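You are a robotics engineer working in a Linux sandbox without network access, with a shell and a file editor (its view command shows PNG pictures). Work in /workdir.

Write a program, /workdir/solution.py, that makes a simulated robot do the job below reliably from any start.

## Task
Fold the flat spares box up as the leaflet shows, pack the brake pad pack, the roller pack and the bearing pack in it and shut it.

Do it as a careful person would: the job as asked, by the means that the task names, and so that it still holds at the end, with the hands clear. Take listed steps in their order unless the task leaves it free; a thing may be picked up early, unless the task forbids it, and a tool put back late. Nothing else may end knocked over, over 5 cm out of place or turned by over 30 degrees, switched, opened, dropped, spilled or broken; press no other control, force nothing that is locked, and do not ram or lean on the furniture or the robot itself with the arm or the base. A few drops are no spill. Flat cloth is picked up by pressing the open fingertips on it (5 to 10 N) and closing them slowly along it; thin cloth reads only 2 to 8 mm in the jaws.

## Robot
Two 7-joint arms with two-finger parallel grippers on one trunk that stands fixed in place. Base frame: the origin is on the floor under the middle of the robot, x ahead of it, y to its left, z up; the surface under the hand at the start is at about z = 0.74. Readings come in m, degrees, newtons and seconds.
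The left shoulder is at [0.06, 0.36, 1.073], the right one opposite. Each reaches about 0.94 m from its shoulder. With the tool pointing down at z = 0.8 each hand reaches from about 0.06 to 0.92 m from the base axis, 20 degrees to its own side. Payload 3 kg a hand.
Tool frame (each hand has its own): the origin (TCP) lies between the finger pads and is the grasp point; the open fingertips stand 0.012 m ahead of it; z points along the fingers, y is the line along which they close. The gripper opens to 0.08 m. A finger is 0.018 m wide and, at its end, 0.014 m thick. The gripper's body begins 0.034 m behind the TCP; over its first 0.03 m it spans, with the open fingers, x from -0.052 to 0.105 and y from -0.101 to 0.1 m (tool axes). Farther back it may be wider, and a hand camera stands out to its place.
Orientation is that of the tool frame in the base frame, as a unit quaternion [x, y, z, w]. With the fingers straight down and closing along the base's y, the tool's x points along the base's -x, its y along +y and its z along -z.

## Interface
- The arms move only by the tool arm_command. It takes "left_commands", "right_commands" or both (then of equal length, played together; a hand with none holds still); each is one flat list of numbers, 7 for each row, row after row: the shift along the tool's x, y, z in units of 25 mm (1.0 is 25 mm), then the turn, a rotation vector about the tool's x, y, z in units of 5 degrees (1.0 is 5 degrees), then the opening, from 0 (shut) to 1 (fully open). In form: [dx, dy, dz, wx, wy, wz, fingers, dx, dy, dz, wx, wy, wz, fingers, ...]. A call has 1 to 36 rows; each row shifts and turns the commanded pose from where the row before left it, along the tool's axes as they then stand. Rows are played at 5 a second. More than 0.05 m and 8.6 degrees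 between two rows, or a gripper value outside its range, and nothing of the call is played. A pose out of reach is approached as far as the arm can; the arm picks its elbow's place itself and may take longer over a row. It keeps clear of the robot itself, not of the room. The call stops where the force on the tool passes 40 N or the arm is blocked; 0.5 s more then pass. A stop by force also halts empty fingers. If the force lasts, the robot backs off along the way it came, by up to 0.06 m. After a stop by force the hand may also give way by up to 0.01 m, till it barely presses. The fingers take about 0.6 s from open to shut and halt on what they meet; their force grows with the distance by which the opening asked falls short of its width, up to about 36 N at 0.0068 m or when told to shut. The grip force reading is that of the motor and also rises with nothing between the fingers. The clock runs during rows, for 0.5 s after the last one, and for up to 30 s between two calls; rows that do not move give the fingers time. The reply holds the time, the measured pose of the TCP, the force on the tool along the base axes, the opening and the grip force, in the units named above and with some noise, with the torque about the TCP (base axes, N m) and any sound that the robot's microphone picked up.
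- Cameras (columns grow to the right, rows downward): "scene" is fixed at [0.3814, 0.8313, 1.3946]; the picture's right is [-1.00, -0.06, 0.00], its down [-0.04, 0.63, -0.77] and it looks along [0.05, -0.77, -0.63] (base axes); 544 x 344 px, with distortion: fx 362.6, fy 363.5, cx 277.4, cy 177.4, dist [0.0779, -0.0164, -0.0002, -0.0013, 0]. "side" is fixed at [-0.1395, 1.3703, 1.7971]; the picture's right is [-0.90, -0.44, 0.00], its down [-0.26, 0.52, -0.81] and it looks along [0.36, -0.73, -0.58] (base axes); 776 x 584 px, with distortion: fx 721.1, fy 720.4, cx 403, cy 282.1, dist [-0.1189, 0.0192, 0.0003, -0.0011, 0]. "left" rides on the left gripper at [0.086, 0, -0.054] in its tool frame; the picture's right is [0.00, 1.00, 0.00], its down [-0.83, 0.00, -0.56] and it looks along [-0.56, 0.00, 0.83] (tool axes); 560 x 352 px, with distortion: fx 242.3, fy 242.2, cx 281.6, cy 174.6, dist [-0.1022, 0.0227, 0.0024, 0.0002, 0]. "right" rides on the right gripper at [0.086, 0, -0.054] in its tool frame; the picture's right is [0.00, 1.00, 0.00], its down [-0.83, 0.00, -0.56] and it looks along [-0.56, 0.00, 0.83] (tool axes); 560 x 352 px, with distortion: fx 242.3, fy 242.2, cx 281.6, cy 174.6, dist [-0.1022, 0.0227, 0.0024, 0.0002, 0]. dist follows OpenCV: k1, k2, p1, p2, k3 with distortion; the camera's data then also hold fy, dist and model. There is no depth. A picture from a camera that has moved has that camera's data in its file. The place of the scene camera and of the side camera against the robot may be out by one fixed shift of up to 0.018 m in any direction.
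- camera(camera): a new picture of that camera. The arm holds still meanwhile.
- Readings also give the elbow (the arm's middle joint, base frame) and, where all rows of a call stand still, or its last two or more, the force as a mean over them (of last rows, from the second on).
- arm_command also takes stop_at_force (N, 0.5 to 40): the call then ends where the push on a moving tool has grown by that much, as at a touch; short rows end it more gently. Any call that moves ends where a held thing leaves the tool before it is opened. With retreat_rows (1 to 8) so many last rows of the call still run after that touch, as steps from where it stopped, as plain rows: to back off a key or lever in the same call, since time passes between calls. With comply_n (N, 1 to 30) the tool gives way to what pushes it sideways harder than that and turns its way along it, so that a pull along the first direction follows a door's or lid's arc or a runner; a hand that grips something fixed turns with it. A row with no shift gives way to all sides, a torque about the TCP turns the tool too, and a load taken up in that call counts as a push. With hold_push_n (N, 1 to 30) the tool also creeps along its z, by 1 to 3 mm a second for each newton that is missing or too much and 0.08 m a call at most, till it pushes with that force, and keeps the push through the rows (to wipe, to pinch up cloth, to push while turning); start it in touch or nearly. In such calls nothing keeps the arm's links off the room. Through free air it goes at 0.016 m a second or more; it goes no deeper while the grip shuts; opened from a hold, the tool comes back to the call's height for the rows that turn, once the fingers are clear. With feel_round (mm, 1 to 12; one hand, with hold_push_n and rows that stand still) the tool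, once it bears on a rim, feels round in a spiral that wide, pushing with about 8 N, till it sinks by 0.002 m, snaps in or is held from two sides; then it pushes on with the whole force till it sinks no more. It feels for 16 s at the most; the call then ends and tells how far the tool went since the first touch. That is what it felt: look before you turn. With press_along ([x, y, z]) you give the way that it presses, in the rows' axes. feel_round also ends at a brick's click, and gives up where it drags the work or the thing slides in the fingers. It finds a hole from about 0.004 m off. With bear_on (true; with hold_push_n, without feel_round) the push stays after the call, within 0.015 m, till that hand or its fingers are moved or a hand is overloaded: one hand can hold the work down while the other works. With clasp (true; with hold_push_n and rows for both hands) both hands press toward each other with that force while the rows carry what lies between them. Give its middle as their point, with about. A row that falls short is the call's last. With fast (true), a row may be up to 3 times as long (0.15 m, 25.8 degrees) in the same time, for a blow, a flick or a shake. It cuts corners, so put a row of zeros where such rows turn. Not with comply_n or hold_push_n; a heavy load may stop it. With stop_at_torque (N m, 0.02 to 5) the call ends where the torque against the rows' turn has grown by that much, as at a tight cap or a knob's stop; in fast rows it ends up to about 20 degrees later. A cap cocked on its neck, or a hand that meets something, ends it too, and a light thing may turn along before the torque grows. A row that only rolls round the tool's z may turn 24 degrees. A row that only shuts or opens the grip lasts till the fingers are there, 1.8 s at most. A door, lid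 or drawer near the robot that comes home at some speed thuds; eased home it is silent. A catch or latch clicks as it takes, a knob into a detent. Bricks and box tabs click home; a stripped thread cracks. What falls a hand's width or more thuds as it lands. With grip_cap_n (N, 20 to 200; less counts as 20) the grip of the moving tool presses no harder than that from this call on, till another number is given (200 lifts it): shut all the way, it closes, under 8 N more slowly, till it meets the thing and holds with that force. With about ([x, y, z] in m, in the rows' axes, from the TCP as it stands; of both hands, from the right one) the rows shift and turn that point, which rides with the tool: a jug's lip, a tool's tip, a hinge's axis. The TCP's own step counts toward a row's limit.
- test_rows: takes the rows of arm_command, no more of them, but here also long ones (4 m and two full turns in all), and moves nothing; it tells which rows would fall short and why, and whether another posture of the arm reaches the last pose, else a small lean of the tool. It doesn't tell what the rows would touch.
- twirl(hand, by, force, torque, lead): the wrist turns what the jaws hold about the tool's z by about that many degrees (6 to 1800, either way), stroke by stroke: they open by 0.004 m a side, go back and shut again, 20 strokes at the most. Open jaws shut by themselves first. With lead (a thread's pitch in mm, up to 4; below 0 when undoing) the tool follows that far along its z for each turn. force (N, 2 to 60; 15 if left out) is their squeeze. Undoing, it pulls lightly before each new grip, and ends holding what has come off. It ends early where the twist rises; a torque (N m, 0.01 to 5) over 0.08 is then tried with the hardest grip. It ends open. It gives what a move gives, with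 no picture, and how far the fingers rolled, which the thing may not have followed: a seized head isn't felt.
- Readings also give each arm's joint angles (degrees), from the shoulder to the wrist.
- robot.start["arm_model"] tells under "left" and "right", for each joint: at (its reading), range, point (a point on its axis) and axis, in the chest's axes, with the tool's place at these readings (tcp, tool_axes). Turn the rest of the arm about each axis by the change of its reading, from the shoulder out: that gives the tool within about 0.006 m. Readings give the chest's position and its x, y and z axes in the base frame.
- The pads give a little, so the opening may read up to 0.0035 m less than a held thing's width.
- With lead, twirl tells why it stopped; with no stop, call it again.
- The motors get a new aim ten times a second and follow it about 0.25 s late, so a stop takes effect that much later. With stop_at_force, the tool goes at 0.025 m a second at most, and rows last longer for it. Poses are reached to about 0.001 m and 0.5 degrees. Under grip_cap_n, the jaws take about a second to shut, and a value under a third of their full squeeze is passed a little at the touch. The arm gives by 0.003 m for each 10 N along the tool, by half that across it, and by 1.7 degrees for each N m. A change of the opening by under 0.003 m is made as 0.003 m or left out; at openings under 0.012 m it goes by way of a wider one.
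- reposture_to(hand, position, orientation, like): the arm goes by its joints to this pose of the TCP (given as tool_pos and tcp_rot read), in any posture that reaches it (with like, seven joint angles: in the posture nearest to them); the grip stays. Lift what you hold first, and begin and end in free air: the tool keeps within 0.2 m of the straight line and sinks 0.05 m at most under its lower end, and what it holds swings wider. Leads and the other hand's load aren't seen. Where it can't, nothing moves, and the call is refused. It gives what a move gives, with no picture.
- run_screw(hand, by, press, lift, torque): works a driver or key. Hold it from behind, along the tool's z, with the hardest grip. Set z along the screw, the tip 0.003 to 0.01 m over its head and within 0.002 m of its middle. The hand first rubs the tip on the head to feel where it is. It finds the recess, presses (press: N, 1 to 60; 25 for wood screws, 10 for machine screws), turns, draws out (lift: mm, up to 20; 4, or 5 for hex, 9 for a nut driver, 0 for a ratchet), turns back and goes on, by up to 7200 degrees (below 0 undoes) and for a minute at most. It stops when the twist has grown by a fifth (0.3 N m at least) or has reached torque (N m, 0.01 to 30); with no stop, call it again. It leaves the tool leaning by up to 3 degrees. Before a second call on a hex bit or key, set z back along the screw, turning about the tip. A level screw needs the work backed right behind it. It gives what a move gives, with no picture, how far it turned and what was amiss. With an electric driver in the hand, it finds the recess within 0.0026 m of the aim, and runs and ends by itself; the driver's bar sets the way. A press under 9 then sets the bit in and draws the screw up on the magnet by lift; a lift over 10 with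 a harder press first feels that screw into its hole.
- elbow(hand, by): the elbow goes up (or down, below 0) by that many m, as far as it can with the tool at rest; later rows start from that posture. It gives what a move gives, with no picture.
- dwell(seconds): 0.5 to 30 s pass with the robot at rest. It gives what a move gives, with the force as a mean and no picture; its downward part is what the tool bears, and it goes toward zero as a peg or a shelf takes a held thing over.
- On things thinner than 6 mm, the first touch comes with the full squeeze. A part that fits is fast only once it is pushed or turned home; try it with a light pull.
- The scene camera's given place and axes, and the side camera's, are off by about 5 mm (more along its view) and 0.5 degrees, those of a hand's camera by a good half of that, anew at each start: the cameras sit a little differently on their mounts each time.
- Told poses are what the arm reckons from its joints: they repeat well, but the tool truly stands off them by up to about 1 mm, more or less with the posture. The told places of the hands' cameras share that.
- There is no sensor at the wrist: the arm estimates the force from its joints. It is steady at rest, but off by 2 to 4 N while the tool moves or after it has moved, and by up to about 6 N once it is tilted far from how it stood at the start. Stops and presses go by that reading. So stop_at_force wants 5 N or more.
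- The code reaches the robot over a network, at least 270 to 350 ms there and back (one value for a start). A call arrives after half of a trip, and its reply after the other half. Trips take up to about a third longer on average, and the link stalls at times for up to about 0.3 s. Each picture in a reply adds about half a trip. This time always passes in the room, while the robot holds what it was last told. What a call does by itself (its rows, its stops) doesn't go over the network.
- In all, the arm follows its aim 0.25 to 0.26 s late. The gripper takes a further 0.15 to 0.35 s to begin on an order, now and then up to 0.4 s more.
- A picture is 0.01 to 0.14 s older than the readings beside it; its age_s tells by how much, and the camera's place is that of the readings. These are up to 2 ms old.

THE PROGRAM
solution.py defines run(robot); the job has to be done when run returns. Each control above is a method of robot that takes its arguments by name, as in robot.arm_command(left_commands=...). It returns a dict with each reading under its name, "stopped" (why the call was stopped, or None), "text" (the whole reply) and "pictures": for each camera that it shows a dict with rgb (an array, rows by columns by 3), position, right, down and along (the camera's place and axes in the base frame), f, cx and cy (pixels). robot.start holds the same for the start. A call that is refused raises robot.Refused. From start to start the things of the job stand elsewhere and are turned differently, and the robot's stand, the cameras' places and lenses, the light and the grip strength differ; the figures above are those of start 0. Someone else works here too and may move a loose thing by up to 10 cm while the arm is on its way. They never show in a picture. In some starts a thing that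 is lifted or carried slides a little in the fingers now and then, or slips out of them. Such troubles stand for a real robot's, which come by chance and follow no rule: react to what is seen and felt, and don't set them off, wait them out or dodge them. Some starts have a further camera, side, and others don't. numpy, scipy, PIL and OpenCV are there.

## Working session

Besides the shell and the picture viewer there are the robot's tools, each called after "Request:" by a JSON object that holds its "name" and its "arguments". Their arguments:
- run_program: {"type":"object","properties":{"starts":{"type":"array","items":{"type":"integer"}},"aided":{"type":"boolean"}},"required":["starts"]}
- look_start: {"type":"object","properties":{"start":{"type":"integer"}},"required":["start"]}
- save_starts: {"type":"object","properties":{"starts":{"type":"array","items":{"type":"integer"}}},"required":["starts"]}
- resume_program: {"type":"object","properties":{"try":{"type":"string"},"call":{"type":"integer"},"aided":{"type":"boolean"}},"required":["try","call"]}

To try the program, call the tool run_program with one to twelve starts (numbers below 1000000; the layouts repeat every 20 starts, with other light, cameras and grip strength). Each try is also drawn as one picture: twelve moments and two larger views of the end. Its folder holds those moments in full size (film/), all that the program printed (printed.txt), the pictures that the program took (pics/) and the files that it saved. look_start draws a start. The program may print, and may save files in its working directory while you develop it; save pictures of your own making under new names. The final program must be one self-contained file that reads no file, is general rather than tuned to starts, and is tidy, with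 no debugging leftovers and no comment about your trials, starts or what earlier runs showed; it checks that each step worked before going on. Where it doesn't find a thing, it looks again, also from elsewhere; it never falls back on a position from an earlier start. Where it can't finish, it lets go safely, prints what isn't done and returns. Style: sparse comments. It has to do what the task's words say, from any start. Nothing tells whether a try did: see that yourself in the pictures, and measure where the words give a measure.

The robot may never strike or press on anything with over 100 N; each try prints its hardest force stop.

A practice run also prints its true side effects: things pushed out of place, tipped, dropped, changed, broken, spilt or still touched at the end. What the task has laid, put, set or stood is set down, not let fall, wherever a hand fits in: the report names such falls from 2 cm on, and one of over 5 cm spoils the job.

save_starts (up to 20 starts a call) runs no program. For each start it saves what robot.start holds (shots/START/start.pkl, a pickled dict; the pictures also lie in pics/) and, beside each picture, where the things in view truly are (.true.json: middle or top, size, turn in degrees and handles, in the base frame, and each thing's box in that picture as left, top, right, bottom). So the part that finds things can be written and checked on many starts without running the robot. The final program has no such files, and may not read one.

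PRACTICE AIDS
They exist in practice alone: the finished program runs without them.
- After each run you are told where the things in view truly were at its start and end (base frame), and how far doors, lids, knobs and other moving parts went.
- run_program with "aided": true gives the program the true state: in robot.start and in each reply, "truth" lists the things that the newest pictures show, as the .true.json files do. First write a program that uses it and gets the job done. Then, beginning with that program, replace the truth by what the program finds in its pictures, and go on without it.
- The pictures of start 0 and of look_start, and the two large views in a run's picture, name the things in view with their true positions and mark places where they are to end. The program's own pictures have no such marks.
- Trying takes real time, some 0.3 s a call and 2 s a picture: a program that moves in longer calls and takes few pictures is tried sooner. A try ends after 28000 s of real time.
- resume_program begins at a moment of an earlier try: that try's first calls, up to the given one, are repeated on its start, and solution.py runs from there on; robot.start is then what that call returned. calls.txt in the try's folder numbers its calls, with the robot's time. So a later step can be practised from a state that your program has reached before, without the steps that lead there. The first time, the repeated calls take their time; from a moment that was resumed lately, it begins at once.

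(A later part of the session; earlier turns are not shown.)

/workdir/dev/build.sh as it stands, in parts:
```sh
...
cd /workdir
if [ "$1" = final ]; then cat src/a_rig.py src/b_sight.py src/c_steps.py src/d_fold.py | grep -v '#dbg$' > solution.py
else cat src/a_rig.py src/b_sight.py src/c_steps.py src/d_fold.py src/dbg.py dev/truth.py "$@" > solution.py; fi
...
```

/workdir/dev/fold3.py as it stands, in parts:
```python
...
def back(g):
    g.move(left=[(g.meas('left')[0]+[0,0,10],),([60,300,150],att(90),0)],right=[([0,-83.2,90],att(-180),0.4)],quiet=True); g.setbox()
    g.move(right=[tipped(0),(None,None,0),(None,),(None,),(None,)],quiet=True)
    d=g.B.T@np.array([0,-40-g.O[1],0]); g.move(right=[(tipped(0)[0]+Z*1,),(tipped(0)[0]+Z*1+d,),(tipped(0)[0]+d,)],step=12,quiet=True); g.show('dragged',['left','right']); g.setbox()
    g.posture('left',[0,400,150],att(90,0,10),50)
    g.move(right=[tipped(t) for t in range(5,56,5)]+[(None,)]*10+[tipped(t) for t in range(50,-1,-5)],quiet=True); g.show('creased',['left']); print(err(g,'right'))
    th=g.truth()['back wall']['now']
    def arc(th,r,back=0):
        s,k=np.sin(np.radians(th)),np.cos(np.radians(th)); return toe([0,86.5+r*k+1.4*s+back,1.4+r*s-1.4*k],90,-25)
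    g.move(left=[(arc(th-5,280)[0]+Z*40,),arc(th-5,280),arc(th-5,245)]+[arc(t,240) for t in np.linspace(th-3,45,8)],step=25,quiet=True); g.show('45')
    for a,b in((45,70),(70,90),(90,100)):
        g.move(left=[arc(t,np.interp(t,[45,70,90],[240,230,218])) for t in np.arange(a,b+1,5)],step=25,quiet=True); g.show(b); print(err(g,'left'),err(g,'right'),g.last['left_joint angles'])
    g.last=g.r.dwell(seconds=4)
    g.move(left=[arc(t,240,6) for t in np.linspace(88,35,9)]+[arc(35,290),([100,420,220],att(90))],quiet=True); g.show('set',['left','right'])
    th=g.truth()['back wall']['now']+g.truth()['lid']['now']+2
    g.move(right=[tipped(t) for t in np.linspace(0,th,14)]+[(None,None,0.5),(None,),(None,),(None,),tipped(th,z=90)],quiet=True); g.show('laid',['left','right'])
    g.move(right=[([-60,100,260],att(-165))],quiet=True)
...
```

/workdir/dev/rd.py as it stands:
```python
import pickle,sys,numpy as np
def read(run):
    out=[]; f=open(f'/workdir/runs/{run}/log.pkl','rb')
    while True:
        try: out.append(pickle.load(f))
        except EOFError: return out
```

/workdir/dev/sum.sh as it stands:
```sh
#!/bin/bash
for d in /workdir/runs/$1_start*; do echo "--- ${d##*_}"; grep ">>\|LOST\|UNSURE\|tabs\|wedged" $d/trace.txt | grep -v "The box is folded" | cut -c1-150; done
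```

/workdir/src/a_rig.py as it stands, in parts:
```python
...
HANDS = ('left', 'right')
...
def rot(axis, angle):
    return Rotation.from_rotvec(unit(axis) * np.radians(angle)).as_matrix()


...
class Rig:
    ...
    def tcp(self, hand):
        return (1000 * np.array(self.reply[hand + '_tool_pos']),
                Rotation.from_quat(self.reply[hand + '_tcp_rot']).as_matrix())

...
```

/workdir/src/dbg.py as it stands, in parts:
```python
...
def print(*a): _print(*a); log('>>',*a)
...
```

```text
truly, at the start (base frame, m): flat spares box middle [0.466, 0.101, 0.741], turned -1.0 degrees; brake pad pack middle [0.499, -0.216, 0.75], turned 54.0 degrees; flat spares box inside top [0.466, 0.102, 0.743], turned -1.0 degrees; roller pack middle [0.345, -0.142, 0.75], turned -88.0 degrees; bearing pack middle [0.258, -0.203, 0.749], turned -64.0 degrees; flat spares box right side middle [0.584, 0.098, 0.741], turned to 0.0 degrees (shut 90.0, open 0.0); flat spares box right back ear middle [0.586, 0.211, 0.741], turned to 0.0 degrees (shut 90.0, open 0.0); leaflet middle [0.79, 0.178, 0.873], turned -87.0 degrees; flat spares box right front ear middle [0.582, -0.014, 0.741], turned to -0.0 degrees (shut 90.0, open 0.0); flat spares box back wall middle [0.468, 0.214, 0.741], turned to -0.0 degrees (shut 90.0, open 0.0); flat spares box inner wall middle [0.462, -0.072, 0.741], turned to -0.0 degrees (shut 90.0, open 0.0); flat spares box front wall middle [0.464, -0.012, 0.741], turned to -0.0 degrees (shut 90.0, open 0.0); flat spares box wall top middle [0.463, -0.042, 0.741], turned to -0.0 degrees (shut 90.0, open 0.0); flat spares box right lid wing middle [0.579, 0.323, 0.741], turned to 0.0 degrees (shut 90.0, open 0.0); flat spares box lid middle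 [0.471, 0.322, 0.741], turned to 0.0 degrees (shut 90.0, open 0.0); flat spares box left side middle [0.348, 0.103, 0.741], turned to 0.0 degrees (shut 90.0, open 0.0)
truly, at the end (base frame, m): flat spares box middle [0.481, 0.008, 0.741], turned 8.0 degrees; brake pad pack middle [0.512, -0.012, 0.753], turned 99.0 degrees; flat spares box inside top [0.481, 0.01, 0.743], turned 8.0 degrees; roller pack middle [0.444, -0.014, 0.753], turned -171.0 degrees; bearing pack middle [0.475, 0.056, 0.752], turned -81.0 degrees; flat spares box wall top middle [0.493, -0.075, 0.795], turned to 86.4 degrees (shut 90.0, open 0.0); flat spares box front wall middle [0.493, -0.078, 0.768], turned to 89.5 degrees (shut 90.0, open 0.0); flat spares box inner wall middle [0.492, -0.071, 0.769], turned to 92.8 degrees (shut 90.0, open 0.0); flat spares box lid flap middle [0.492, -0.067, 0.771], turned to 86.9 degrees (shut 90.0, open 0.0); flat spares box left front ear middle [0.431, -0.083, 0.768], turned to 89.6 degrees (shut 90.0, open 0.0); flat spares box right front ear middle [0.554, -0.066, 0.768], turned to 89.6 degrees (shut 90.0, open 0.0); flat spares box lid middle [0.48, 0.015, 0.794], turned to 92.9 degrees (shut 90.0, open 0.0); flat spares box left lid wing middle [0.394, -0.001, 0.773], turned to 90.0 degrees (shut 90.0, open 0.0); flat spares box right lid wing middle [0.567, 0.024, 0.773], turned to 89.5 degrees (shut 90.0, open 0.0); flat spares box left side middle [0.39, -0.005, 0.768], turned to 89.6 degrees (shut 90.0, open 0.0); flat spares box right side middle [0.572, 0.021, 0.768], turned to 89.5 degrees (shut 90.0, open 0.0)
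truly, parts that move: flat spares box right side turns from 90 (shut) to 0 (open) degrees: 0 at the start, 0 to 156.2 on the way, 89.5 at the end; flat spares box right back ear turns from 90 (shut) to 0 (open) degrees: 0 at the start, -62 to 155.9 on the way, 89.5 at the end; flat spares box right front ear turns from 90 (shut) to 0 (open) degrees: -0 at the start, -63.2 to 140.6 on the way, 89.6 at the end; flat spares box back wall turns from 90 (shut) to 0 (open) degrees: -0 at the start, -0.3 to 90.5 on the way, 87.6 at the end; flat spares box inner wall turns from 90 (shut) to 0 (open) degrees: -0 at the start, -0.6 to 119.8 on the way, 92.8 at the end; flat spares box front wall turns from 90 (shut) to 0 (open) degrees: -0 at the start, -0 to 91.2 on the way, 89.5 at the end; flat spares box wall top turns from 90 (shut) to 0 (open) degrees: -0 at the start, -0.9 to 93 on the way, 86.4 at the end; flat spares box right lid wing turns from 90 (shut) to 0 (open) degrees: 0 at the start, 0 to 151.4 on the way, 89.5 at the end
The box is folded, packed and shut.

start 27: the program ran to its end; ended at 961 s after 431 calls; force stops 1, the hardest at 40 N; side effects: none; picture: runs/087_start27/film.png
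truly, at the start (base frame, m): flat spares box middle [0.466, 0.185, 0.741], turned -32.0 degrees; brake pad pack middle [0.453, -0.246, 0.75], turned 30.0 degrees; flat spares box inside top [0.467, 0.186, 0.743], turned -32.0 degrees; roller pack middle [0.372, -0.147, 0.75], turned -93.0 degrees; bearing pack middle [0.587, -0.13, 0.749], turned 125.0 degrees; flat spares box right side middle [0.566, 0.122, 0.741], turned to 0.0 degrees (shut 90.0, open 0.0); flat spares box right back ear middle [0.626, 0.217, 0.741], turned to 0.0 degrees (shut 90.0, open 0.0); leaflet middle [0.835, 0.12, 0.873], turned -85.0 degrees; flat spares box right front ear middle [0.506, 0.027, 0.741], turned to -0.0 degrees (shut 90.0, open 0.0); flat spares box back wall middle [0.527, 0.281, 0.741], turned to -0.0 degrees (shut 90.0, open 0.0); flat spares box front wall middle [0.406, 0.089, 0.741], turned to -0.0 degrees (shut 90.0, open 0.0); flat spares box wall top middle [0.39, 0.064, 0.741], turned to -0.0 degrees (shut 90.0, open 0.0); flat spares box right lid wing middle [0.677, 0.318, 0.741], turned to 0.0 degrees (shut 90.0, open 0.0); flat spares box inner wall middle [0.374, 0.039, 0.741], turned to -0.0 degrees (shut 90.0, open 0.0); flat spares box lid middle [0.584, 0.372, 0.741], turned to 0.0 degrees (shut 90.0, open 0.0); flat spares box left side middle [0.366, 0.248, 0.741], turned to 0.0 degrees (shut 90.0, open 0.0)
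truly, at the end (base frame, m): flat spares box middle [0.48, 0.012, 0.741], turned 9.0 degrees; brake pad pack middle [0.511, -0.01, 0.753], turned 100.0 degrees; flat spares box inside top [0.48, 0.014, 0.743], turned 9.0 degrees; roller pack middle [0.441, -0.01, 0.753], turned -172.0 degrees; bearing pack middle [0.473, 0.059, 0.752], turned -170.0 degrees; flat spares box wall top middle [0.493, -0.071, 0.795], turned to 84.3 degrees (shut 90.0, open 0.0); flat spares box front wall middle [0.493, -0.074, 0.768], turned to 89.5 degrees (shut 90.0, open 0.0); flat spares box inner wall middle [0.492, -0.067, 0.769], turned to 94.9 degrees (shut 90.0, open 0.0); flat spares box lid flap middle [0.491, -0.062, 0.771], turned to 86.9 degrees (shut 90.0, open 0.0); flat spares box left front ear middle [0.431, -0.08, 0.768], turned to 89.6 degrees (shut 90.0, open 0.0); flat spares box right front ear middle [0.554, -0.061, 0.768], turned to 89.6 degrees (shut 90.0, open 0.0); flat spares box lid middle [0.479, 0.019, 0.794], turned to 92.9 degrees (shut 90.0, open 0.0); flat spares box left lid wing middle [0.394, 0.003, 0.773], turned to 90.4 degrees (shut 90.0, open 0.0); flat spares box right lid wing middle [0.566, 0.029, 0.773], turned to 89.2 degrees (shut 90.0, open 0.0); flat spares box left side middle [0.389, -0.002, 0.768], turned to 89.4 degrees (shut 90.0, open 0.0); flat spares box right side middle [0.571, 0.026, 0.768], turned to 89.4 degrees (shut 90.0, open 0.0)
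truly, parts that move: flat spares box right side turns from 90 (shut) to 0 (open) degrees: 0 at the start, 0 to 156 on the way, 89.4 at the end; flat spares box right back ear turns from 90 (shut) to 0 (open) degrees: 0 at the start, -61.8 to 157.1 on the way, 89.5 at the end; flat spares box right front ear turns from 90 (shut) to 0 (open) degrees: -0 at the start, -62.7 to 137.7 on the way, 89.6 at the end; flat spares box back wall turns from 90 (shut) to 0 (open) degrees: -0 at the start, -1.8 to 90.5 on the way, 87.6 at the end; flat spares box front wall turns from 90 (shut) to 0 (open) degrees: -0 at the start, -0 to 91.2 on the way, 89.5 at the end; flat spares box wall top turns from 90 (shut) to 0 (open) degrees: -0 at the start, -0.2 to 91.7 on the way, 84.3 at the end; flat spares box right lid wing turns from 90 (shut) to 0 (open) degrees: 0 at the start, 0 to 151.3 on the way, 89.2 at the end; flat spares box inner wall turns from 90 (shut) to 0 (open) degrees: -0 at the start, -0.9 to 121 on the way, 94.9 at the end
Not done yet: slide the blank within reach of both hands.
Not done yet: shut the lid (stopped in row 2 (right hand): the force on the tool passed its limit at 40 N (the readings are from after the stop); the commanded pose is now the measured one).
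The box is folded, packed and shut.

start 28: the program ran to its end; ended at 971 s after 440 calls; force stops 0; side effects: none; picture: runs/087_start28/film.png
truly, at the start (base frame, m): flat spares box middle [0.433, 0.325, 0.741], turned -14.0 degrees; brake pad pack middle [0.382, -0.042, 0.75], turned -139.0 degrees; flat spares box inside top [0.434, 0.327, 0.743], turned -14.0 degrees; roller pack middle [0.515, -0.186, 0.75], turned -29.0 degrees; bearing pack middle [0.544, 0.027, 0.749], turned 91.0 degrees; flat spares box back wall middle [0.46, 0.435, 0.741], turned to -0.0 degrees (shut 90.0, open 0.0); flat spares box right back ear middle [0.575, 0.406, 0.741], turned to 0.0 degrees (shut 90.0, open 0.0); flat spares box right side middle [0.548, 0.297, 0.741], turned to 0.0 degrees (shut 90.0, open 0.0); flat spares box lid middle [0.486, 0.54, 0.741], turned to 0.0 degrees (shut 90.0, open 0.0); leaflet middle [0.713, 0.267, 0.873], turned -88.0 degrees; flat spares box right lid wing middle [0.592, 0.517, 0.741], turned to 0.0 degrees (shut 90.0, open 0.0); flat spares box left back ear middle [0.346, 0.463, 0.741], turned to 0.0 degrees (shut 90.0, open 0.0); flat spares box left side middle [0.318, 0.353, 0.741], turned to 0.0 degrees (shut 90.0, open 0.0); flat spares box inner wall middle [0.392, 0.158, 0.741], turned to -0.0 degrees (shut 90.0, open 0.0); flat spares box front wall middle [0.406, 0.215, 0.741], turned to -0.0 degrees (shut 90.0, open 0.0); flat spares box left lid wing middle [0.383, 0.569, 0.741], turned to 0.0 degrees (shut 90.0, open 0.0)
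truly, at the end (base frame, m): flat spares box middle [0.48, 0.011, 0.741], turned 8.0 degrees; brake pad pack middle [0.51, -0.011, 0.753], turned -82.0 degrees; flat spares box inside top [0.48, 0.012, 0.743], turned 8.0 degrees; roller pack middle [0.44, -0.013, 0.753], turned -172.0 degrees; bearing pack middle [0.473, 0.056, 0.752], turned 95.0 degrees; flat spares box wall top middle [0.492, -0.072, 0.795], turned to 80.3 degrees (shut 90.0, open 0.0); flat spares box front wall middle [0.492, -0.075, 0.768], turned to 89.5 degrees (shut 90.0, open 0.0); flat spares box inner wall middle [0.491, -0.068, 0.77], turned to 98.8 degrees (shut 90.0, open 0.0); flat spares box lid flap middle [0.49, -0.064, 0.771], turned to 86.9 degrees (shut 90.0, open 0.0); flat spares box left front ear middle [0.43, -0.081, 0.768], turned to 89.6 degrees (shut 90.0, open 0.0); flat spares box right front ear middle [0.553, -0.063, 0.768], turned to 89.6 degrees (shut 90.0, open 0.0); flat spares box lid middle [0.479, 0.018, 0.794], turned to 92.9 degrees (shut 90.0, open 0.0); flat spares box left lid wing middle [0.393, 0.002, 0.773], turned to 89.5 degrees (shut 90.0, open 0.0); flat spares box right lid wing middle [0.565, 0.027, 0.773], turned to 89.7 degrees (shut 90.0, open 0.0); flat spares box left side middle [0.389, -0.002, 0.768], turned to 89.4 degrees (shut 90.0, open 0.0); flat spares box right side middle [0.571, 0.023, 0.768], turned to 89.4 degrees (shut 90.0, open 0.0)
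truly, parts that move: flat spares box back wall turns from 90 (shut) to 0 (open) degrees: -0 at the start, -0.3 to 90.5 on the way, 87.7 at the end; flat spares box right back ear turns from 90 (shut) to 0 (open) degrees: 0 at the start, -63 to 158.7 on the way, 89.7 at the end; flat spares box right side turns from 90 (shut) to 0 (open) degrees: 0 at the start, 0 to 156.6 on the way, 89.4 at the end; flat spares box lid turns from 90 (shut) to 0 (open) degrees: 0 at the start, -1.1 to 92.9 on the way, 92.9 at the end; flat spares box right lid wing turns from 90 (shut) to 0 (open) degrees: 0 at the start, 0 to 152.1 on the way, 89.7 at the end; flat spares box left back ear turns from 90 (shut) to 0 (open) degrees: 0 at the start, -67.5 to 158.6 on the way, 89.7 at the end; flat spares box left side turns from 90 (shut) to 0 (open) degrees: 0 at the start, 0 to 157.5 on the way, 89.4 at the end; flat spares box inner wall turns from 90 (shut) to 0 (open) degrees: -0 at the start, -0.7 to 121.4 on the way, 98.8 at the end
Not done yet: slide the blank within reach of both hands.
The box is folded, packed and shut.

start 29: the program ran to its end; ended at 970 s after 441 calls; force stops 0; side effects: none; picture: runs/087_start29/film.png
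truly, at the start (base frame, m): flat spares box middle [0.503, 0.165, 0.741], turned -19.0 degrees; brake pad pack middle [0.49, -0.122, 0.75], turned -41.0 degrees; flat spares box inside top [0.504, 0.167, 0.743], turned -19.0 degrees; roller pack middle [0.671, -0.195, 0.75], turned -165.0 degrees; bearing pack middle [0.681, -0.019, 0.749], turned -18.0 degrees; flat spares box back wall middle [0.54, 0.272, 0.741], turned to -0.0 degrees (shut 90.0, open 0.0); flat spares box right back ear middle [0.652, 0.233, 0.741], turned to 0.0 degrees (shut 90.0, open 0.0); flat spares box right side middle [0.615, 0.126, 0.741], turned to 0.0 degrees (shut 90.0, open 0.0); flat spares box lid middle [0.576, 0.374, 0.741], turned to 0.0 degrees (shut 90.0, open 0.0); flat spares box right lid wing middle [0.679, 0.342, 0.741], turned to 0.0 degrees (shut 90.0, open 0.0); flat spares box left back ear middle [0.429, 0.31, 0.741], turned to 0.0 degrees (shut 90.0, open 0.0); flat spares box left side middle [0.392, 0.204, 0.741], turned to 0.0 degrees (shut 90.0, open 0.0); flat spares box front wall middle [0.467, 0.058, 0.741], turned to -0.0 degrees (shut 90.0, open 0.0); flat spares box right front ear middle [0.578, 0.02, 0.741], turned to -0.0 degrees (shut 90.0, open 0.0); leaflet middle [0.87, 0.255, 0.873], turned -80.0 degrees; flat spares box inner wall middle [0.447, 0.002, 0.741], turned to -0.0 degrees (shut 90.0, open 0.0)
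truly, at the end (base frame, m): flat spares box middle [0.484, 0.01, 0.741], turned 7.0 degrees; brake pad pack middle [0.514, -0.011, 0.753], turned -83.0 degrees; flat spares box inside top [0.484, 0.012, 0.743], turned 7.0 degrees; roller pack middle [0.444, -0.011, 0.753], turned -173.0 degrees; bearing pack middle [0.478, 0.057, 0.752], turned 7.0 degrees; flat spares box wall top middle [0.494, -0.072, 0.795], turned to 86.2 degrees (shut 90.0, open 0.0); flat spares box front wall middle [0.495, -0.076, 0.768], turned to 89.5 degrees (shut 90.0, open 0.0); flat spares box inner wall middle [0.494, -0.069, 0.769], turned to 93.0 degrees (shut 90.0, open 0.0); flat spares box lid flap middle [0.493, -0.064, 0.77], turned to 86.6 degrees (shut 90.0, open 0.0); flat spares box right front ear middle [0.556, -0.064, 0.768], turned to 89.6 degrees (shut 90.0, open 0.0); flat spares box left front ear middle [0.433, -0.08, 0.768], turned to 89.6 degrees (shut 90.0, open 0.0); flat spares box lid middle [0.483, 0.017, 0.793], turned to 93.1 degrees (shut 90.0, open 0.0); flat spares box right lid wing middle [0.57, 0.025, 0.773], turned to 89.2 degrees (shut 90.0, open 0.0); flat spares box left lid wing middle [0.397, 0.003, 0.773], turned to 90.3 degrees (shut 90.0, open 0.0); flat spares box right side middle [0.575, 0.022, 0.768], turned to 89.6 degrees (shut 90.0, open 0.0); flat spares box left side middle [0.393, -0.001, 0.768], turned to 89.7 degrees (shut 90.0, open 0.0)
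truly, parts that move: flat spares box back wall turns from 90 (shut) to 0 (open) degrees: -0 at the start, -1 to 90.5 on the way, 87.7 at the end; flat spares box right back ear turns from 90 (shut) to 0 (open) degrees: 0 at the start, -61 to 159.2 on the way, 89.5 at the end; flat spares box right side turns from 90 (shut) to 0 (open) degrees: 0 at the start, 0 to 155.7 on the way, 89.6 at the end; flat spares box lid turns from 90 (shut) to 0 (open) degrees: 0 at the start, -1.2 to 93.1 on the way, 93.1 at the end; flat spares box right lid wing turns from 90 (shut) to 0 (open) degrees: 0 at the start, 0 to 150.9 on the way, 89.2 at the end; flat spares box left back ear turns from 90 (shut) to 0 (open) degrees: 0 at the start, -70.6 to 156.6 on the way, 89.5 at the end; flat spares box left side turns from 90 (shut) to 0 (open) degrees: 0 at the start, 0 to 158.5 on the way, 89.7 at the end; flat spares box front wall turns from 90 (shut) to 0 (open) degrees: -0 at the start, -0 to 91.2 on the way, 89.5 at the end
Not done yet: move the bearing pack out of the way (the bearing pack is not in the fingers).
Not done yet: slide the blank within reach of both hands.
The box is folded, packed and shut.

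start 30: the program ran to its end; ended at 902 s after 405 calls; force stops 0; side effects: none; picture: runs/087_start30/film.png
truly, at the start (base frame, m): flat spares box middle [0.407, 0.083, 0.741], turned 10.0 degrees; brake pad pack middle [0.447, -0.259, 0.75], turned 27.0 degrees; flat spares box inside top [0.407, 0.085, 0.743], turned 10.0 degrees; roller pack middle [0.554, -0.22, 0.75], turned 171.0 degrees; bearing pack middle [0.447, -0.158, 0.749], turned 86.0 degrees; leaflet middle [0.823, 0.163, 0.873], turned -95.0 degrees; flat spares box right back ear middle [0.505, 0.214, 0.741], turned to 0.0 degrees (shut 90.0, open 0.0); flat spares box right side middle [0.524, 0.103, 0.741], turned to 0.0 degrees (shut 90.0, open 0.0); flat spares box right front ear middle [0.542, -0.008, 0.741], turned to -0.0 degrees (shut 90.0, open 0.0); flat spares box right lid wing middle [0.476, 0.323, 0.741], turned to 0.0 degrees (shut 90.0, open 0.0); flat spares box inner wall middle [0.436, -0.087, 0.741], turned to -0.0 degrees (shut 90.0, open 0.0); flat spares box wall top middle [0.431, -0.058, 0.741], turned to -0.0 degrees (shut 90.0, open 0.0); flat spares box back wall middle [0.389, 0.195, 0.741], turned to -0.0 degrees (shut 90.0, open 0.0); flat spares box front wall middle [0.426, -0.028, 0.741], turned to -0.0 degrees (shut 90.0, open 0.0); flat spares box lid middle [0.371, 0.301, 0.741], turned to 0.0 degrees (shut 90.0, open 0.0); flat spares box left front ear middle [0.31, -0.047, 0.741], turned to -0.0 degrees (shut 90.0, open 0.0)
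truly, at the end (base frame, m): flat spares box middle [0.48, 0.01, 0.741], turned 8.0 degrees; brake pad pack middle [0.509, -0.01, 0.753], turned 98.0 degrees; flat spares box inside top [0.48, 0.012, 0.743], turned 8.0 degrees; roller pack middle [0.441, -0.012, 0.753], turned -172.0 degrees; bearing pack middle [0.472, 0.058, 0.752], turned 98.0 degrees; flat spares box wall top middle [0.492, -0.073, 0.795], turned to 82.6 degrees (shut 90.0, open 0.0); flat spares box front wall middle [0.493, -0.076, 0.768], turned to 89.5 degrees (shut 90.0, open 0.0); flat spares box inner wall middle [0.492, -0.069, 0.769], turned to 96.6 degrees (shut 90.0, open 0.0); flat spares box lid flap middle [0.491, -0.065, 0.771], turned to 87.0 degrees (shut 90.0, open 0.0); flat spares box left front ear middle [0.431, -0.082, 0.768], turned to 89.6 degrees (shut 90.0, open 0.0); flat spares box right front ear middle [0.554, -0.064, 0.768], turned to 89.6 degrees (shut 90.0, open 0.0); flat spares box lid middle [0.479, 0.017, 0.794], turned to 92.7 degrees (shut 90.0, open 0.0); flat spares box left lid wing middle [0.393, 0.001, 0.773], turned to 89.0 degrees (shut 90.0, open 0.0); flat spares box right lid wing middle [0.566, 0.026, 0.773], turned to 88.7 degrees (shut 90.0, open 0.0); flat spares box left side middle [0.39, -0.003, 0.768], turned to 89.6 degrees (shut 90.0, open 0.0); flat spares box right side middle [0.571, 0.023, 0.768], turned to 89.6 degrees (shut 90.0, open 0.0)
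truly, parts that move: flat spares box right back ear turns from 90 (shut) to 0 (open) degrees: 0 at the start, -61.5 to 157.2 on the way, 89.5 at the end; flat spares box right side turns from 90 (shut) to 0 (open) degrees: 0 at the start, 0 to 156.4 on the way, 89.6 at the end; flat spares box right front ear turns from 90 (shut) to 0 (open) degrees: -0 at the start, -64.1 to 137.4 on the way, 89.6 at the end; flat spares box right lid wing turns from 90 (shut) to 0 (open) degrees: 0 at the start, 0 to 150.6 on the way, 88.7 at the end; flat spares box inner wall turns from 90 (shut) to 0 (open) degrees: -0 at the start, -0.8 to 117.5 on the way, 96.6 at the end; flat spares box wall top turns from 90 (shut) to 0 (open) degrees: -0 at the start, -0.2 to 94 on the way, 82.6 at the end; flat spares box back wall turns from 90 (shut) to 0 (open) degrees: -0 at the start, -0.4 to 90.5 on the way, 87.6 at the end; flat spares box front wall turns from 90 (shut) to 0 (open) degrees: -0 at the start, -0 to 91.1 on the way, 89.5 at the end
Not done yet: move the bearing pack out of the way (the bearing pack is not in the fingers).
The box is folded, packed and shut.
```

```bash
cd /workdir; dev/sum.sh 087
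```

```text
--- start21
>> Not done yet: slide the blank within reach of both hands.
>> Not done yet: fold up the front wall (stopped in row 9 (left hand): the force on the tool passed its limit at 40 N (the readings are from after the
  tabs 1.2 [  0.7 -83.4   9. ] [-8.9 -3.8 36.6] 12.9 0.1 click, click
--- start22
>> Not done yet: fold up the far side wall (stopped in row 6 (right hand): the force on the tool passed its limit at 40 N (the readings are from after
  tabs 1.2 [  0.9 -86.1  10.4] [-4.6 -0.  30.4] 13.5 2.0 click, click
--- start23
  tabs 1.2 [  0.8 -86.1  10.3] [-7.3  1.  31.2] 13.2 2.4 click, click
--- start24
>> Not done yet: fold in the front ears (stopped in row 7 (right hand): the force on the tool passed its limit at 40 N (the readings are from after th
  tabs 1.2 [  1.2 -83.4   9.9] [-6.4  0.4 29.7] 13.299999999999999 1.7 click, click
>> Not done yet: fold up the near wing.
>> Not done yet: shut the lid (stopped in row 2 (right hand): the force on the tool passed its limit at 40 N (the readings are from after the stop); t
--- start25
>> Not done yet: fold up the near side wall.
  tabs 1.2 [  1.2 -84.2  11.9] [-5.8 -4.1 31.8] 13.6 2.3 
  tabs 2.2 [ -0.  -85.7  10.6] [-5.1 -3.1 30.9] 13.6 2.6 click, click
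--- start26
  tabs 1.2 [  1.7 -83.5  11.7] [-4.9 -0.8 30.5] 13.5 1.5 
  tabs 2.2 [  1.7 -83.5   9.3] [-5.4 -1.6 31.1] 12.9 0.1 click, click
--- start27
UNSURE [441.5  57.8   0.   11.9   0.3  -0.   -0.3   0.4   0.3   0.    0.1   0.8  -0.   -0.1   0.3   0.5  -0.1  -0.1  -0.1] 43.0 228.0 [0.8 1.1 0.3 0.2
>> Not done yet: slide the blank within reach of both hands.
  tabs 1.2 [  2.1 -82.1   9.6] [-2.3  0.7 30.1] 13.100000000000001 1.5 click, click
>> Not done yet: shut the lid (stopped in row 2 (right hand): the force on the tool passed its limit at 40 N (the readings are from after the stop); t
--- start28
UNSURE [413.4  24.3   0.1   4.2  -0.6  -0.4   0.4   0.5   0.2   0.1  -0.2   0.6  -0.2  -0.2   0.6   0.7   0.2  -0.3   0.2] 78.0 217.0 [0.7 1.8 0.3 0.1
>> Not done yet: slide the blank within reach of both hands.
  tabs 1.2 [  0.3 -87.2  10.4] [-8.2  0.4 29.8] 13.100000000000001 1.7 click, click
--- start29
>> Not done yet: move the bearing pack out of the way (the bearing pack is not in the fingers).
UNSURE [469.1  55.1   0.   13.6  -0.   -0.2  -0.1   0.3   0.5  -0.2   0.1   0.8  -0.1  -0.2   0.2   0.4   0.1  -0.2   0. ] 44.0 217.0 [0.8 0.9 0.3 0.2
>> Not done yet: slide the blank within reach of both hands.
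  tabs 1.2 [  1.  -83.    9.2] [-6.1  1.6 29.2] 13.299999999999999 0.6 click, click
--- start30
>> Not done yet: move the bearing pack out of the way (the bearing pack is not in the fingers).
  tabs 1.2 [  1.1 -82.9   8.6] [-6.8 -0.5 28.2] 13.0 0.7 click, click
```

```bash
cd /workdir && python3 - <<'E'
import sys,glob; sys.path.insert(0,'dev')
from rd import read
for s in (21,22,23,25,28,30):
    L=read(f'087_start{s}'); i0=[i for i,(n,kw,o) in enumerate(L) if 'click' in str(o.get('heard',''))][0]
    last=None; out=[]
    for i,(n,kw,o) in enumerate(L):
        if i<i0-1: continue
        T={t['name'].replace('flat spares box ',''):t for t in o.get('truth',[])}
        if 'wall top' in T:
            v=T['wall top']['now']
            if last is None or abs(v-last)>0.7: out.append(f"{i-i0}:{v:.0f}"+(f"(F{o['right_contact_force'][2]:.0f})" if i-i0<6 and 'right_contact_force' in o else '')); last=v
    print(s,i0,' '.join(out))
E
for s in 24 27; do sed -n '/== shut/,$p' runs/087_start$s/trace.txt | cut -c1-200; done; for s in 29 30; do sed -n '/== move the bearing/,/== slide/p' runs/087_start$s/trace.txt | cut -c1-200; done
```

```text
21 243 -1:75(F0) 0:86(F13) 1:94(F22) 5:93(F1) 21:91 122:90
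22 235 -1:55(F1) 0:80(F17) 1:81(F28) 2:84(F29) 3:88(F30) 4:90(F30) 5:91(F30) 6:90 18:89 22:86 118:86 120:85 121:84
23 211 -1:75(F17) 0:80(F27) 1:81(F29) 2:84(F31) 3:90(F30) 4:88(F1) 18:87 20:85 119:83
25 256 -1:65(F0) 0:81(F20) 2:82(F31) 3:85(F30) 16:84 19:83 20:81 119:80 120:79
28 245 -1:78(F19) 0:81(F27) 1:82(F30) 2:86(F30) 3:85(F0) 15:84 19:82 118:80
30 210 -1:78(F14) 0:80(F21) 1:85(F25) 2:90(F27) 3:91(F28) 4:94(F27) 5:92(F-1) 17:86 21:84 121:82
== shut the lid c413 t883 58 39
LOOK c416 t886 [480.1  11.3   8.4] 207/280 err [-0.1 -0.1  0.1] ffe 90-7 nfe 90-5 bw 33-8 lid -1+11 f 65-4
  press right [ 0.7 -0.   8.1] [-4.9 -0.7 23. ] -1.3
>> Not done yet: shut the lid (stopped in row 2 (right hand): the force on the tool passed its limit at 40 N (the readings are from after the stop); the commanded pose is now the measured one).
LOOK c433 t930 [480.4  12.3   8.6] 161/203 err [  3.4 -22.5   0.2] b 11-11 ffe 90-6 nfe 90-4 bw 80-34 lid 7-7 f 65-3
  press right [-0.6  1.3  8.9] [-6.4 -2.8 24. ] -0.4
LOOK c447 t968 [480.6   9.6   8.6] 57/74 err [-0.1 -0.5 -0. ] ns 89+4 ffe 90-6 bw 90-1 lid 65+2 f 64+1
  ## 182 [-0.4  1.5  1. ] 8.0 0 bw=90 fw=90 iw=95 nbe=91 nfe=90 nw=90 ns=89 lid=93 f=87 fbe=93 ffe=90 fw=90 fs=89 wt=84
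[-0.1 -0.6 -0. ] [ 0.3 -0.9  0. ]
LOOK c458 t1005 [479.7  11.3   8.4] 142/152 err [-0.5 -0.3  0.1] fbe 90+4 ffe 90-4 nfe 90-4 bw 88+1 lid 93-2 f 87+3
>> The box is folded, packed and shut.
== shut the lid c388 t840 58 51
LOOK c391 t844 [480.2  11.1   8.5] 194/260 err [-0.1  0.8  0.1] ffe 90-7 nfe 90-4 wt 84+4 bw 32-1 lid -1+1 f 64-2
  press right [ 0.5 -0.2  8.4] [-2.1 -2.2 24.5] 1.4
>> Not done yet: shut the lid (stopped in row 2 (right hand): the force on the tool passed its limit at 40 N (the readings are from after the stop); the commanded pose is now the measured one).
LOOK c407 t887 [479.7  12.2   8.7] 150/198 err [  3.  -21.7   0.1] b 11-11 ffe 90-8 bw 80-51 lid 7+15 f 64+1
  press right [0.7 1.1 9. ] [-5.  -2.9 25. ] 1.9
LOOK c420 t923 [480.3   9.8   8.5] 58/74 err [ 0.3 -0.3 -0.3] ns 89+4 ffe 90-7 bw 91-0 lid 65-0 f 64+10
  ## 182 [-0.   2.3  1. ] 9.0 0 bw=90 fw=90 iw=95 nbe=91 nfe=90 nw=90 ns=89 lid=93 f=87 fbe=91 ffe=90 fw=89 fs=89 wt=84
[-0.2  0.1  0.4] [ 0.2 -0.1  0.8]
LOOK c431 t960 [479.4  12.4   8.7] 138/149 err [-0.7  0.1  0.1] ffe 90-5 bw 88+1 lid 93-2 f 87+3
>> The box is folded, packed and shut.
== move the bearing pack out of the way c28 t53 58 29
  pack bearing pack [681.1 -18.9   9.5] 162 [48. 48. 19.] 0.90 -107.0 0
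  pack bearing pack [680.9 -17.2   9.5] 162 [48. 48. 19.] 0.92 -108.0 0
  load 47.7 [0.3 0.4 0.1]
  restart stopped in row 5 (right hand): the held thing left the tool;
  load 0.0 [ 0.2  0.3 -1.7]
>> Not done yet: move the bearing pack out of the way (the bearing pack is not in the fingers).
  pack bearing pack [681.4 -19.5   9.5] 162 [48. 48. 19.] 0.93 -108.0 0
  pack bearing pack [681.4 -17.8   9.5] 162 [48. 48. 19.] 0.92 -108.0 0
  load 47.7 [ 0.3  1.1 -0.4]
  load 47.7 [ 1.1  0.  -1.6]
  load 47.7 [ 0.7  1.6 -2.3]
  put [ 715.9 -288.1   10.9] [ 0.6  0.7 -0.3]
== slide the blank within reach of both hands c59 t104 58 34
== move the bearing pack out of the way c12 t21 60 52
  pack bearing pack [ 447.  -157.3    9.5] 176 [48. 48. 19.] 0.89 -94.0 0
  pack bearing pack [ 446.3 -157.6    9.5] 176 [48. 48. 19.] 0.87 -94.0 0
  load 47.5 [ 0.2  0.3 -1.2]
  restart stopped in row 5 (right hand): the held thing left the tool;
  load 0.0 [-0.6 -0.4 -1.9]
>> Not done yet: move the bearing pack out of the way (the bearing pack is not in the fingers).
  pack bearing pack [ 444.1 -157.1    9.5] 178 [48. 48. 19.] 0.89 -93.0 0
  pack bearing pack [ 443.2 -157.     9.5] 177 [48. 48. 19.] 0.86 -92.0 0
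  load 47.5 [ 0.3 -0.1 -0.9]
  load 47.5 [ 0.5  0.1 -1.2]
  load 47.5 [ 0.7  0.4 -1.5]
  put [ 548.4 -320.4   10.9] [ 0.7 -0.1 -1.5]
== slide the blank within reach of both hands c43 t73 67 49
```

```bash
cd /workdir && python3 - <<'E'
import sys; sys.path.insert(0,'dev')
from rd import read
exec(open('src/a_rig.py').read()); np.set_printoptions(precision=1,suppress=True,linewidth=200)
for run,a,b in (('087_start24',417,432),('087_start23',378,396)):
    L=read(run); O=np.array([480.1,11.3,740]);A=rot(Z,8.4)
    for i in range(a,b):
        n,kw,o=L[i]
        if 'left_joint angles' not in o: continue
        T={t['name'].replace('flat spares box ',''):t for t in o.get('truth',[])}
        s=f"{i} {n[:6]} {o['t']}"
        for h in HANDS:
            R=Rotation.from_quat(o[h+'_tcp_rot']).as_matrix(); p=A.T@(1000*np.array(o[h+'_tool_pos'])+12*R[:,2]-O)
            s+=f" {h[0]} {p} F {A.T@np.array(o[h+'_contact_force'])}"
        if 'flat spares box' in T: s+=f" box {A.T@(1000*np.array(T['flat spares box']['centre'])-O)} {T['flat spares box']['tilt']}"
        print(s,[T[k]['now'] for k in ('back wall','lid') if k in T],(o['stopped'] or '')[:30])
E
```

```text
417 arm_co 893.4 l [  0.4 301.5 300.3] F [ 0.  -1.7 -0.9] r [   0.4 -169.6  208.9] F [-0.5 -1.5 -1.1] box [-0.1 -0.3  1. ] 0 [-1.2] 
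418 repost 895.0 l [  0.  302.  300.5] F [ 1.  -0.5  0.3] r [   0.3 -169.7  208.9] F [-0.7 -0.5 -0.8] box [-0.1 -0.3  1. ] 0 [-1.2] 
419 arm_co 897.3 l [ -0.  301.9 300.4] F [-1.2 -0.3  0. ] r [ -0.3 -84.5  65.8] F [-0.4 -0.7 -1.3] box [-0.1 -0.3  1. ] 0 [32.7] 
420 arm_co 899.7 l [ -0.2 301.9 300.6] F [-1.6 -0.3 -0.4] r [  0.6 -84.   56.8] F [-2.2 -0.3 12.1] box [-0.1 -0.3  1. ] 0 [32.7] 
421 arm_co 901.2 l [ -0.4 301.9 300.6] F [-1.5 -0.2 -0.4] r [  0.7 -83.4  56.7] F [-4.3 -0.4 20.2] box [0.  0.7 1. ] 0 [32.7] 
422 arm_co 902.5 l [ -0.4 301.9 300.6] F [-1.6 -0.3 -0.4] r [  0.7 -83.4  56.7] F [-3.8 -0.5 20.2] box [0.  0.7 1. ] 0 [32.7] 
423 arm_co 903.8 l [ -0.5 301.9 300.7] F [-1.6 -0.3 -0.4] r [  0.7 -83.4  56.7] F [-4.9 -0.7 23. ] box [0.  0.7 1. ] 0 [32.7] 
424 dwell 908.6 l [ -0.4 301.9 300.7] F [-1.5 -0.2 -0.5] r [  0.9 -83.4  56.5] F [-4.  -0.7 22.8] box [0.  0.7 1. ] 0 [32.7] 
425 arm_co 911.1 l [ -0.5 302.  113.4] F [0.5 0.  1.7] r [  1.  -83.4  56.5] F [-1.9  0.2 22.5] box [1.  0.6 1. ] 0 [-1.2] 
426 arm_co 919.2 l [ -0.   95.  188.2] F [-0.5  1.2 -0.1] r [  1.1 -83.3  56.5] F [-2.   0.1 22.3] box [1.  0.6 1. ] 0 [6.2] 
427 arm_co 921.5 l [ -0.3  45.7 172.3] F [-1.1  3.4  1.1] r [  1.1 -83.3  56.5] F [-1.4 -0.1 21. ] box [1.  0.6 1. ] 0 [20.9] 
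428 arm_co 922.7 l [ -0.2  45.4 172.2] F [-0.4  1.6  1.5] r [  1.6 -84.5  56.8] F [-0.1 -1.7  2.6] box [1.  0.6 1. ] 0 [21.0] stopped in row 2 (right hand):
429 arm_co 925.2 l [ -0.1  45.4 172.2] F [-0.4  1.6  1.7] r [  1.6 -84.5  56.9] F [ 0.2 -1.4  0.9] box [1.  0.6 1. ] 0 [20.9] 
430 arm_co 926.9 l [ -0.2  45.2 172.1] F [-0.8  0.6  1.9] r [  1.2 -84.5 170.1] F [-0.2 -1.  -0.5] box [1.  0.6 1. ] 0 [90.5, 21.0] 
431 arm_co 929.6 l [ 19.7 329.9 300.2] F [ 0.8 -0.5  2.5] r [   0.2 -169.9  210.1] F [-0.1 -0.3  0.6] box [0.  0.7 1. ] 0 [7.2] 
378 arm_co 822.2 l [  0.  310.5 220. ] F [0.6 0.4 3.1] r [ -0.3  45.9 128.3] F [-2.1  3.1  0.6] box [-0.3 -1.3  1. ] 0 [31.9, -1.0] 
380 arm_co 825.4 l [ 19.2 328.7 300.2] F [-0.5  2.   3.1] r [  -0.9 -170.7  209.1] F [-0.2  2.7  0.2] box [-0.3 -1.3  1. ] 0 [-1.0] 
383 arm_co 833.3 l [ -1.1 300.5 300.4] F [2.6 0.9 2.7] r [  -0.8 -171.1  208.9] F [0.  0.3 0.9] box [-0.3 -1.3  1. ] 0 [-1.0] 
384 repost 834.9 l [ -0.9 301.5 300. ] F [ 1.4 -0.5  4. ] r [  -0.9 -171.1  209. ] F [0.6 1.1 1. ] box [-0.3 -1.3  1. ] 0 [-1.0] 
385 arm_co 836.9 l [ -0.9 301.6 299.9] F [ 1.4 -1.   2.3] r [ -0.3 -84.2  65.9] F [-0.3  2.   3.4] box [-0.3 -1.3  1. ] 0 [31.9] 
386 arm_co 839.4 l [ -1.1 301.6 300.1] F [ 1.5 -1.   2.1] r [  1.  -85.2  56.5] F [-3.7  1.1 14.1] box [-0.3 -1.3  1. ] 0 [31.9] 
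387 arm_co 840.8 l [ -1.2 301.6 300.1] F [ 1.4 -0.9  2.1] r [  1.  -84.4  56.2] F [-3.2  0.4 23.8] box [-0.3 -1.3  1. ] 0 [31.9] 
388 arm_co 842.1 l [ -1.2 301.6 300.2] F [ 1.5 -0.9  2.1] r [  1.  -84.3  56.2] F [-3.9 -0.3 26.7] box [-0.3 -1.3  1. ] 0 [31.9] 
389 dwell 847.0 l [ -1.2 301.6 300.2] F [ 1.4 -0.9  2. ] r [  1.1 -84.2  56.2] F [-3.5  0.  26.6] box [-0.1 -0.3  1. ] 0 [31.9] 
390 arm_co 849.4 l [ -1.9 302.1 114.1] F [2.  0.1 1.3] r [  1.1 -84.2  56.2] F [-4.3 -0.1 27.7] box [-0.1 -0.3  1. ] 0 [-1.0] 
391 arm_co 857.5 l [  0.1  94.7 188.1] F [ 1.7 -0.9  1.6] r [  1.3 -84.   56.2] F [-2.6  1.5 26.3] box [-0.1 -0.3  1. ] 0 [6.5] 
392 arm_co 859.7 l [ -0.4  45.1 172.7] F [ 0.9 -0.4  1.8] r [  1.3 -84.   56.2] F [-3.5  2.1 25.6] box [-0.1 -0.3  2. ] 0 [20.8] 
393 arm_co 861.0 l [  0.3  45.1 171.9] F [ 0.9 -0.4  3.7] r [  1.2 -85.2  74. ] F [-0.7  3.4  0.3] box [-0.1 -0.3  1. ] 0 [20.9] 
394 arm_co 862.9 l [  0.3  45.2 171.7] F [ 1.6 -0.4  2.1] r [   0.  -170.7  209.6] F [ 2.2  1.8 -0.4] box [-0.3 -1.3  1. ] 0 [90.5, 20.8] 
395 arm_co 866.3 l [  0.5 -26.  106.6] F [3.4 2.9 2.4] r [   0.4 -170.9  210. ] F [0.7 2.1 0.7] box [-0.7 -4.2  1. ] 0 [64.9] 
```

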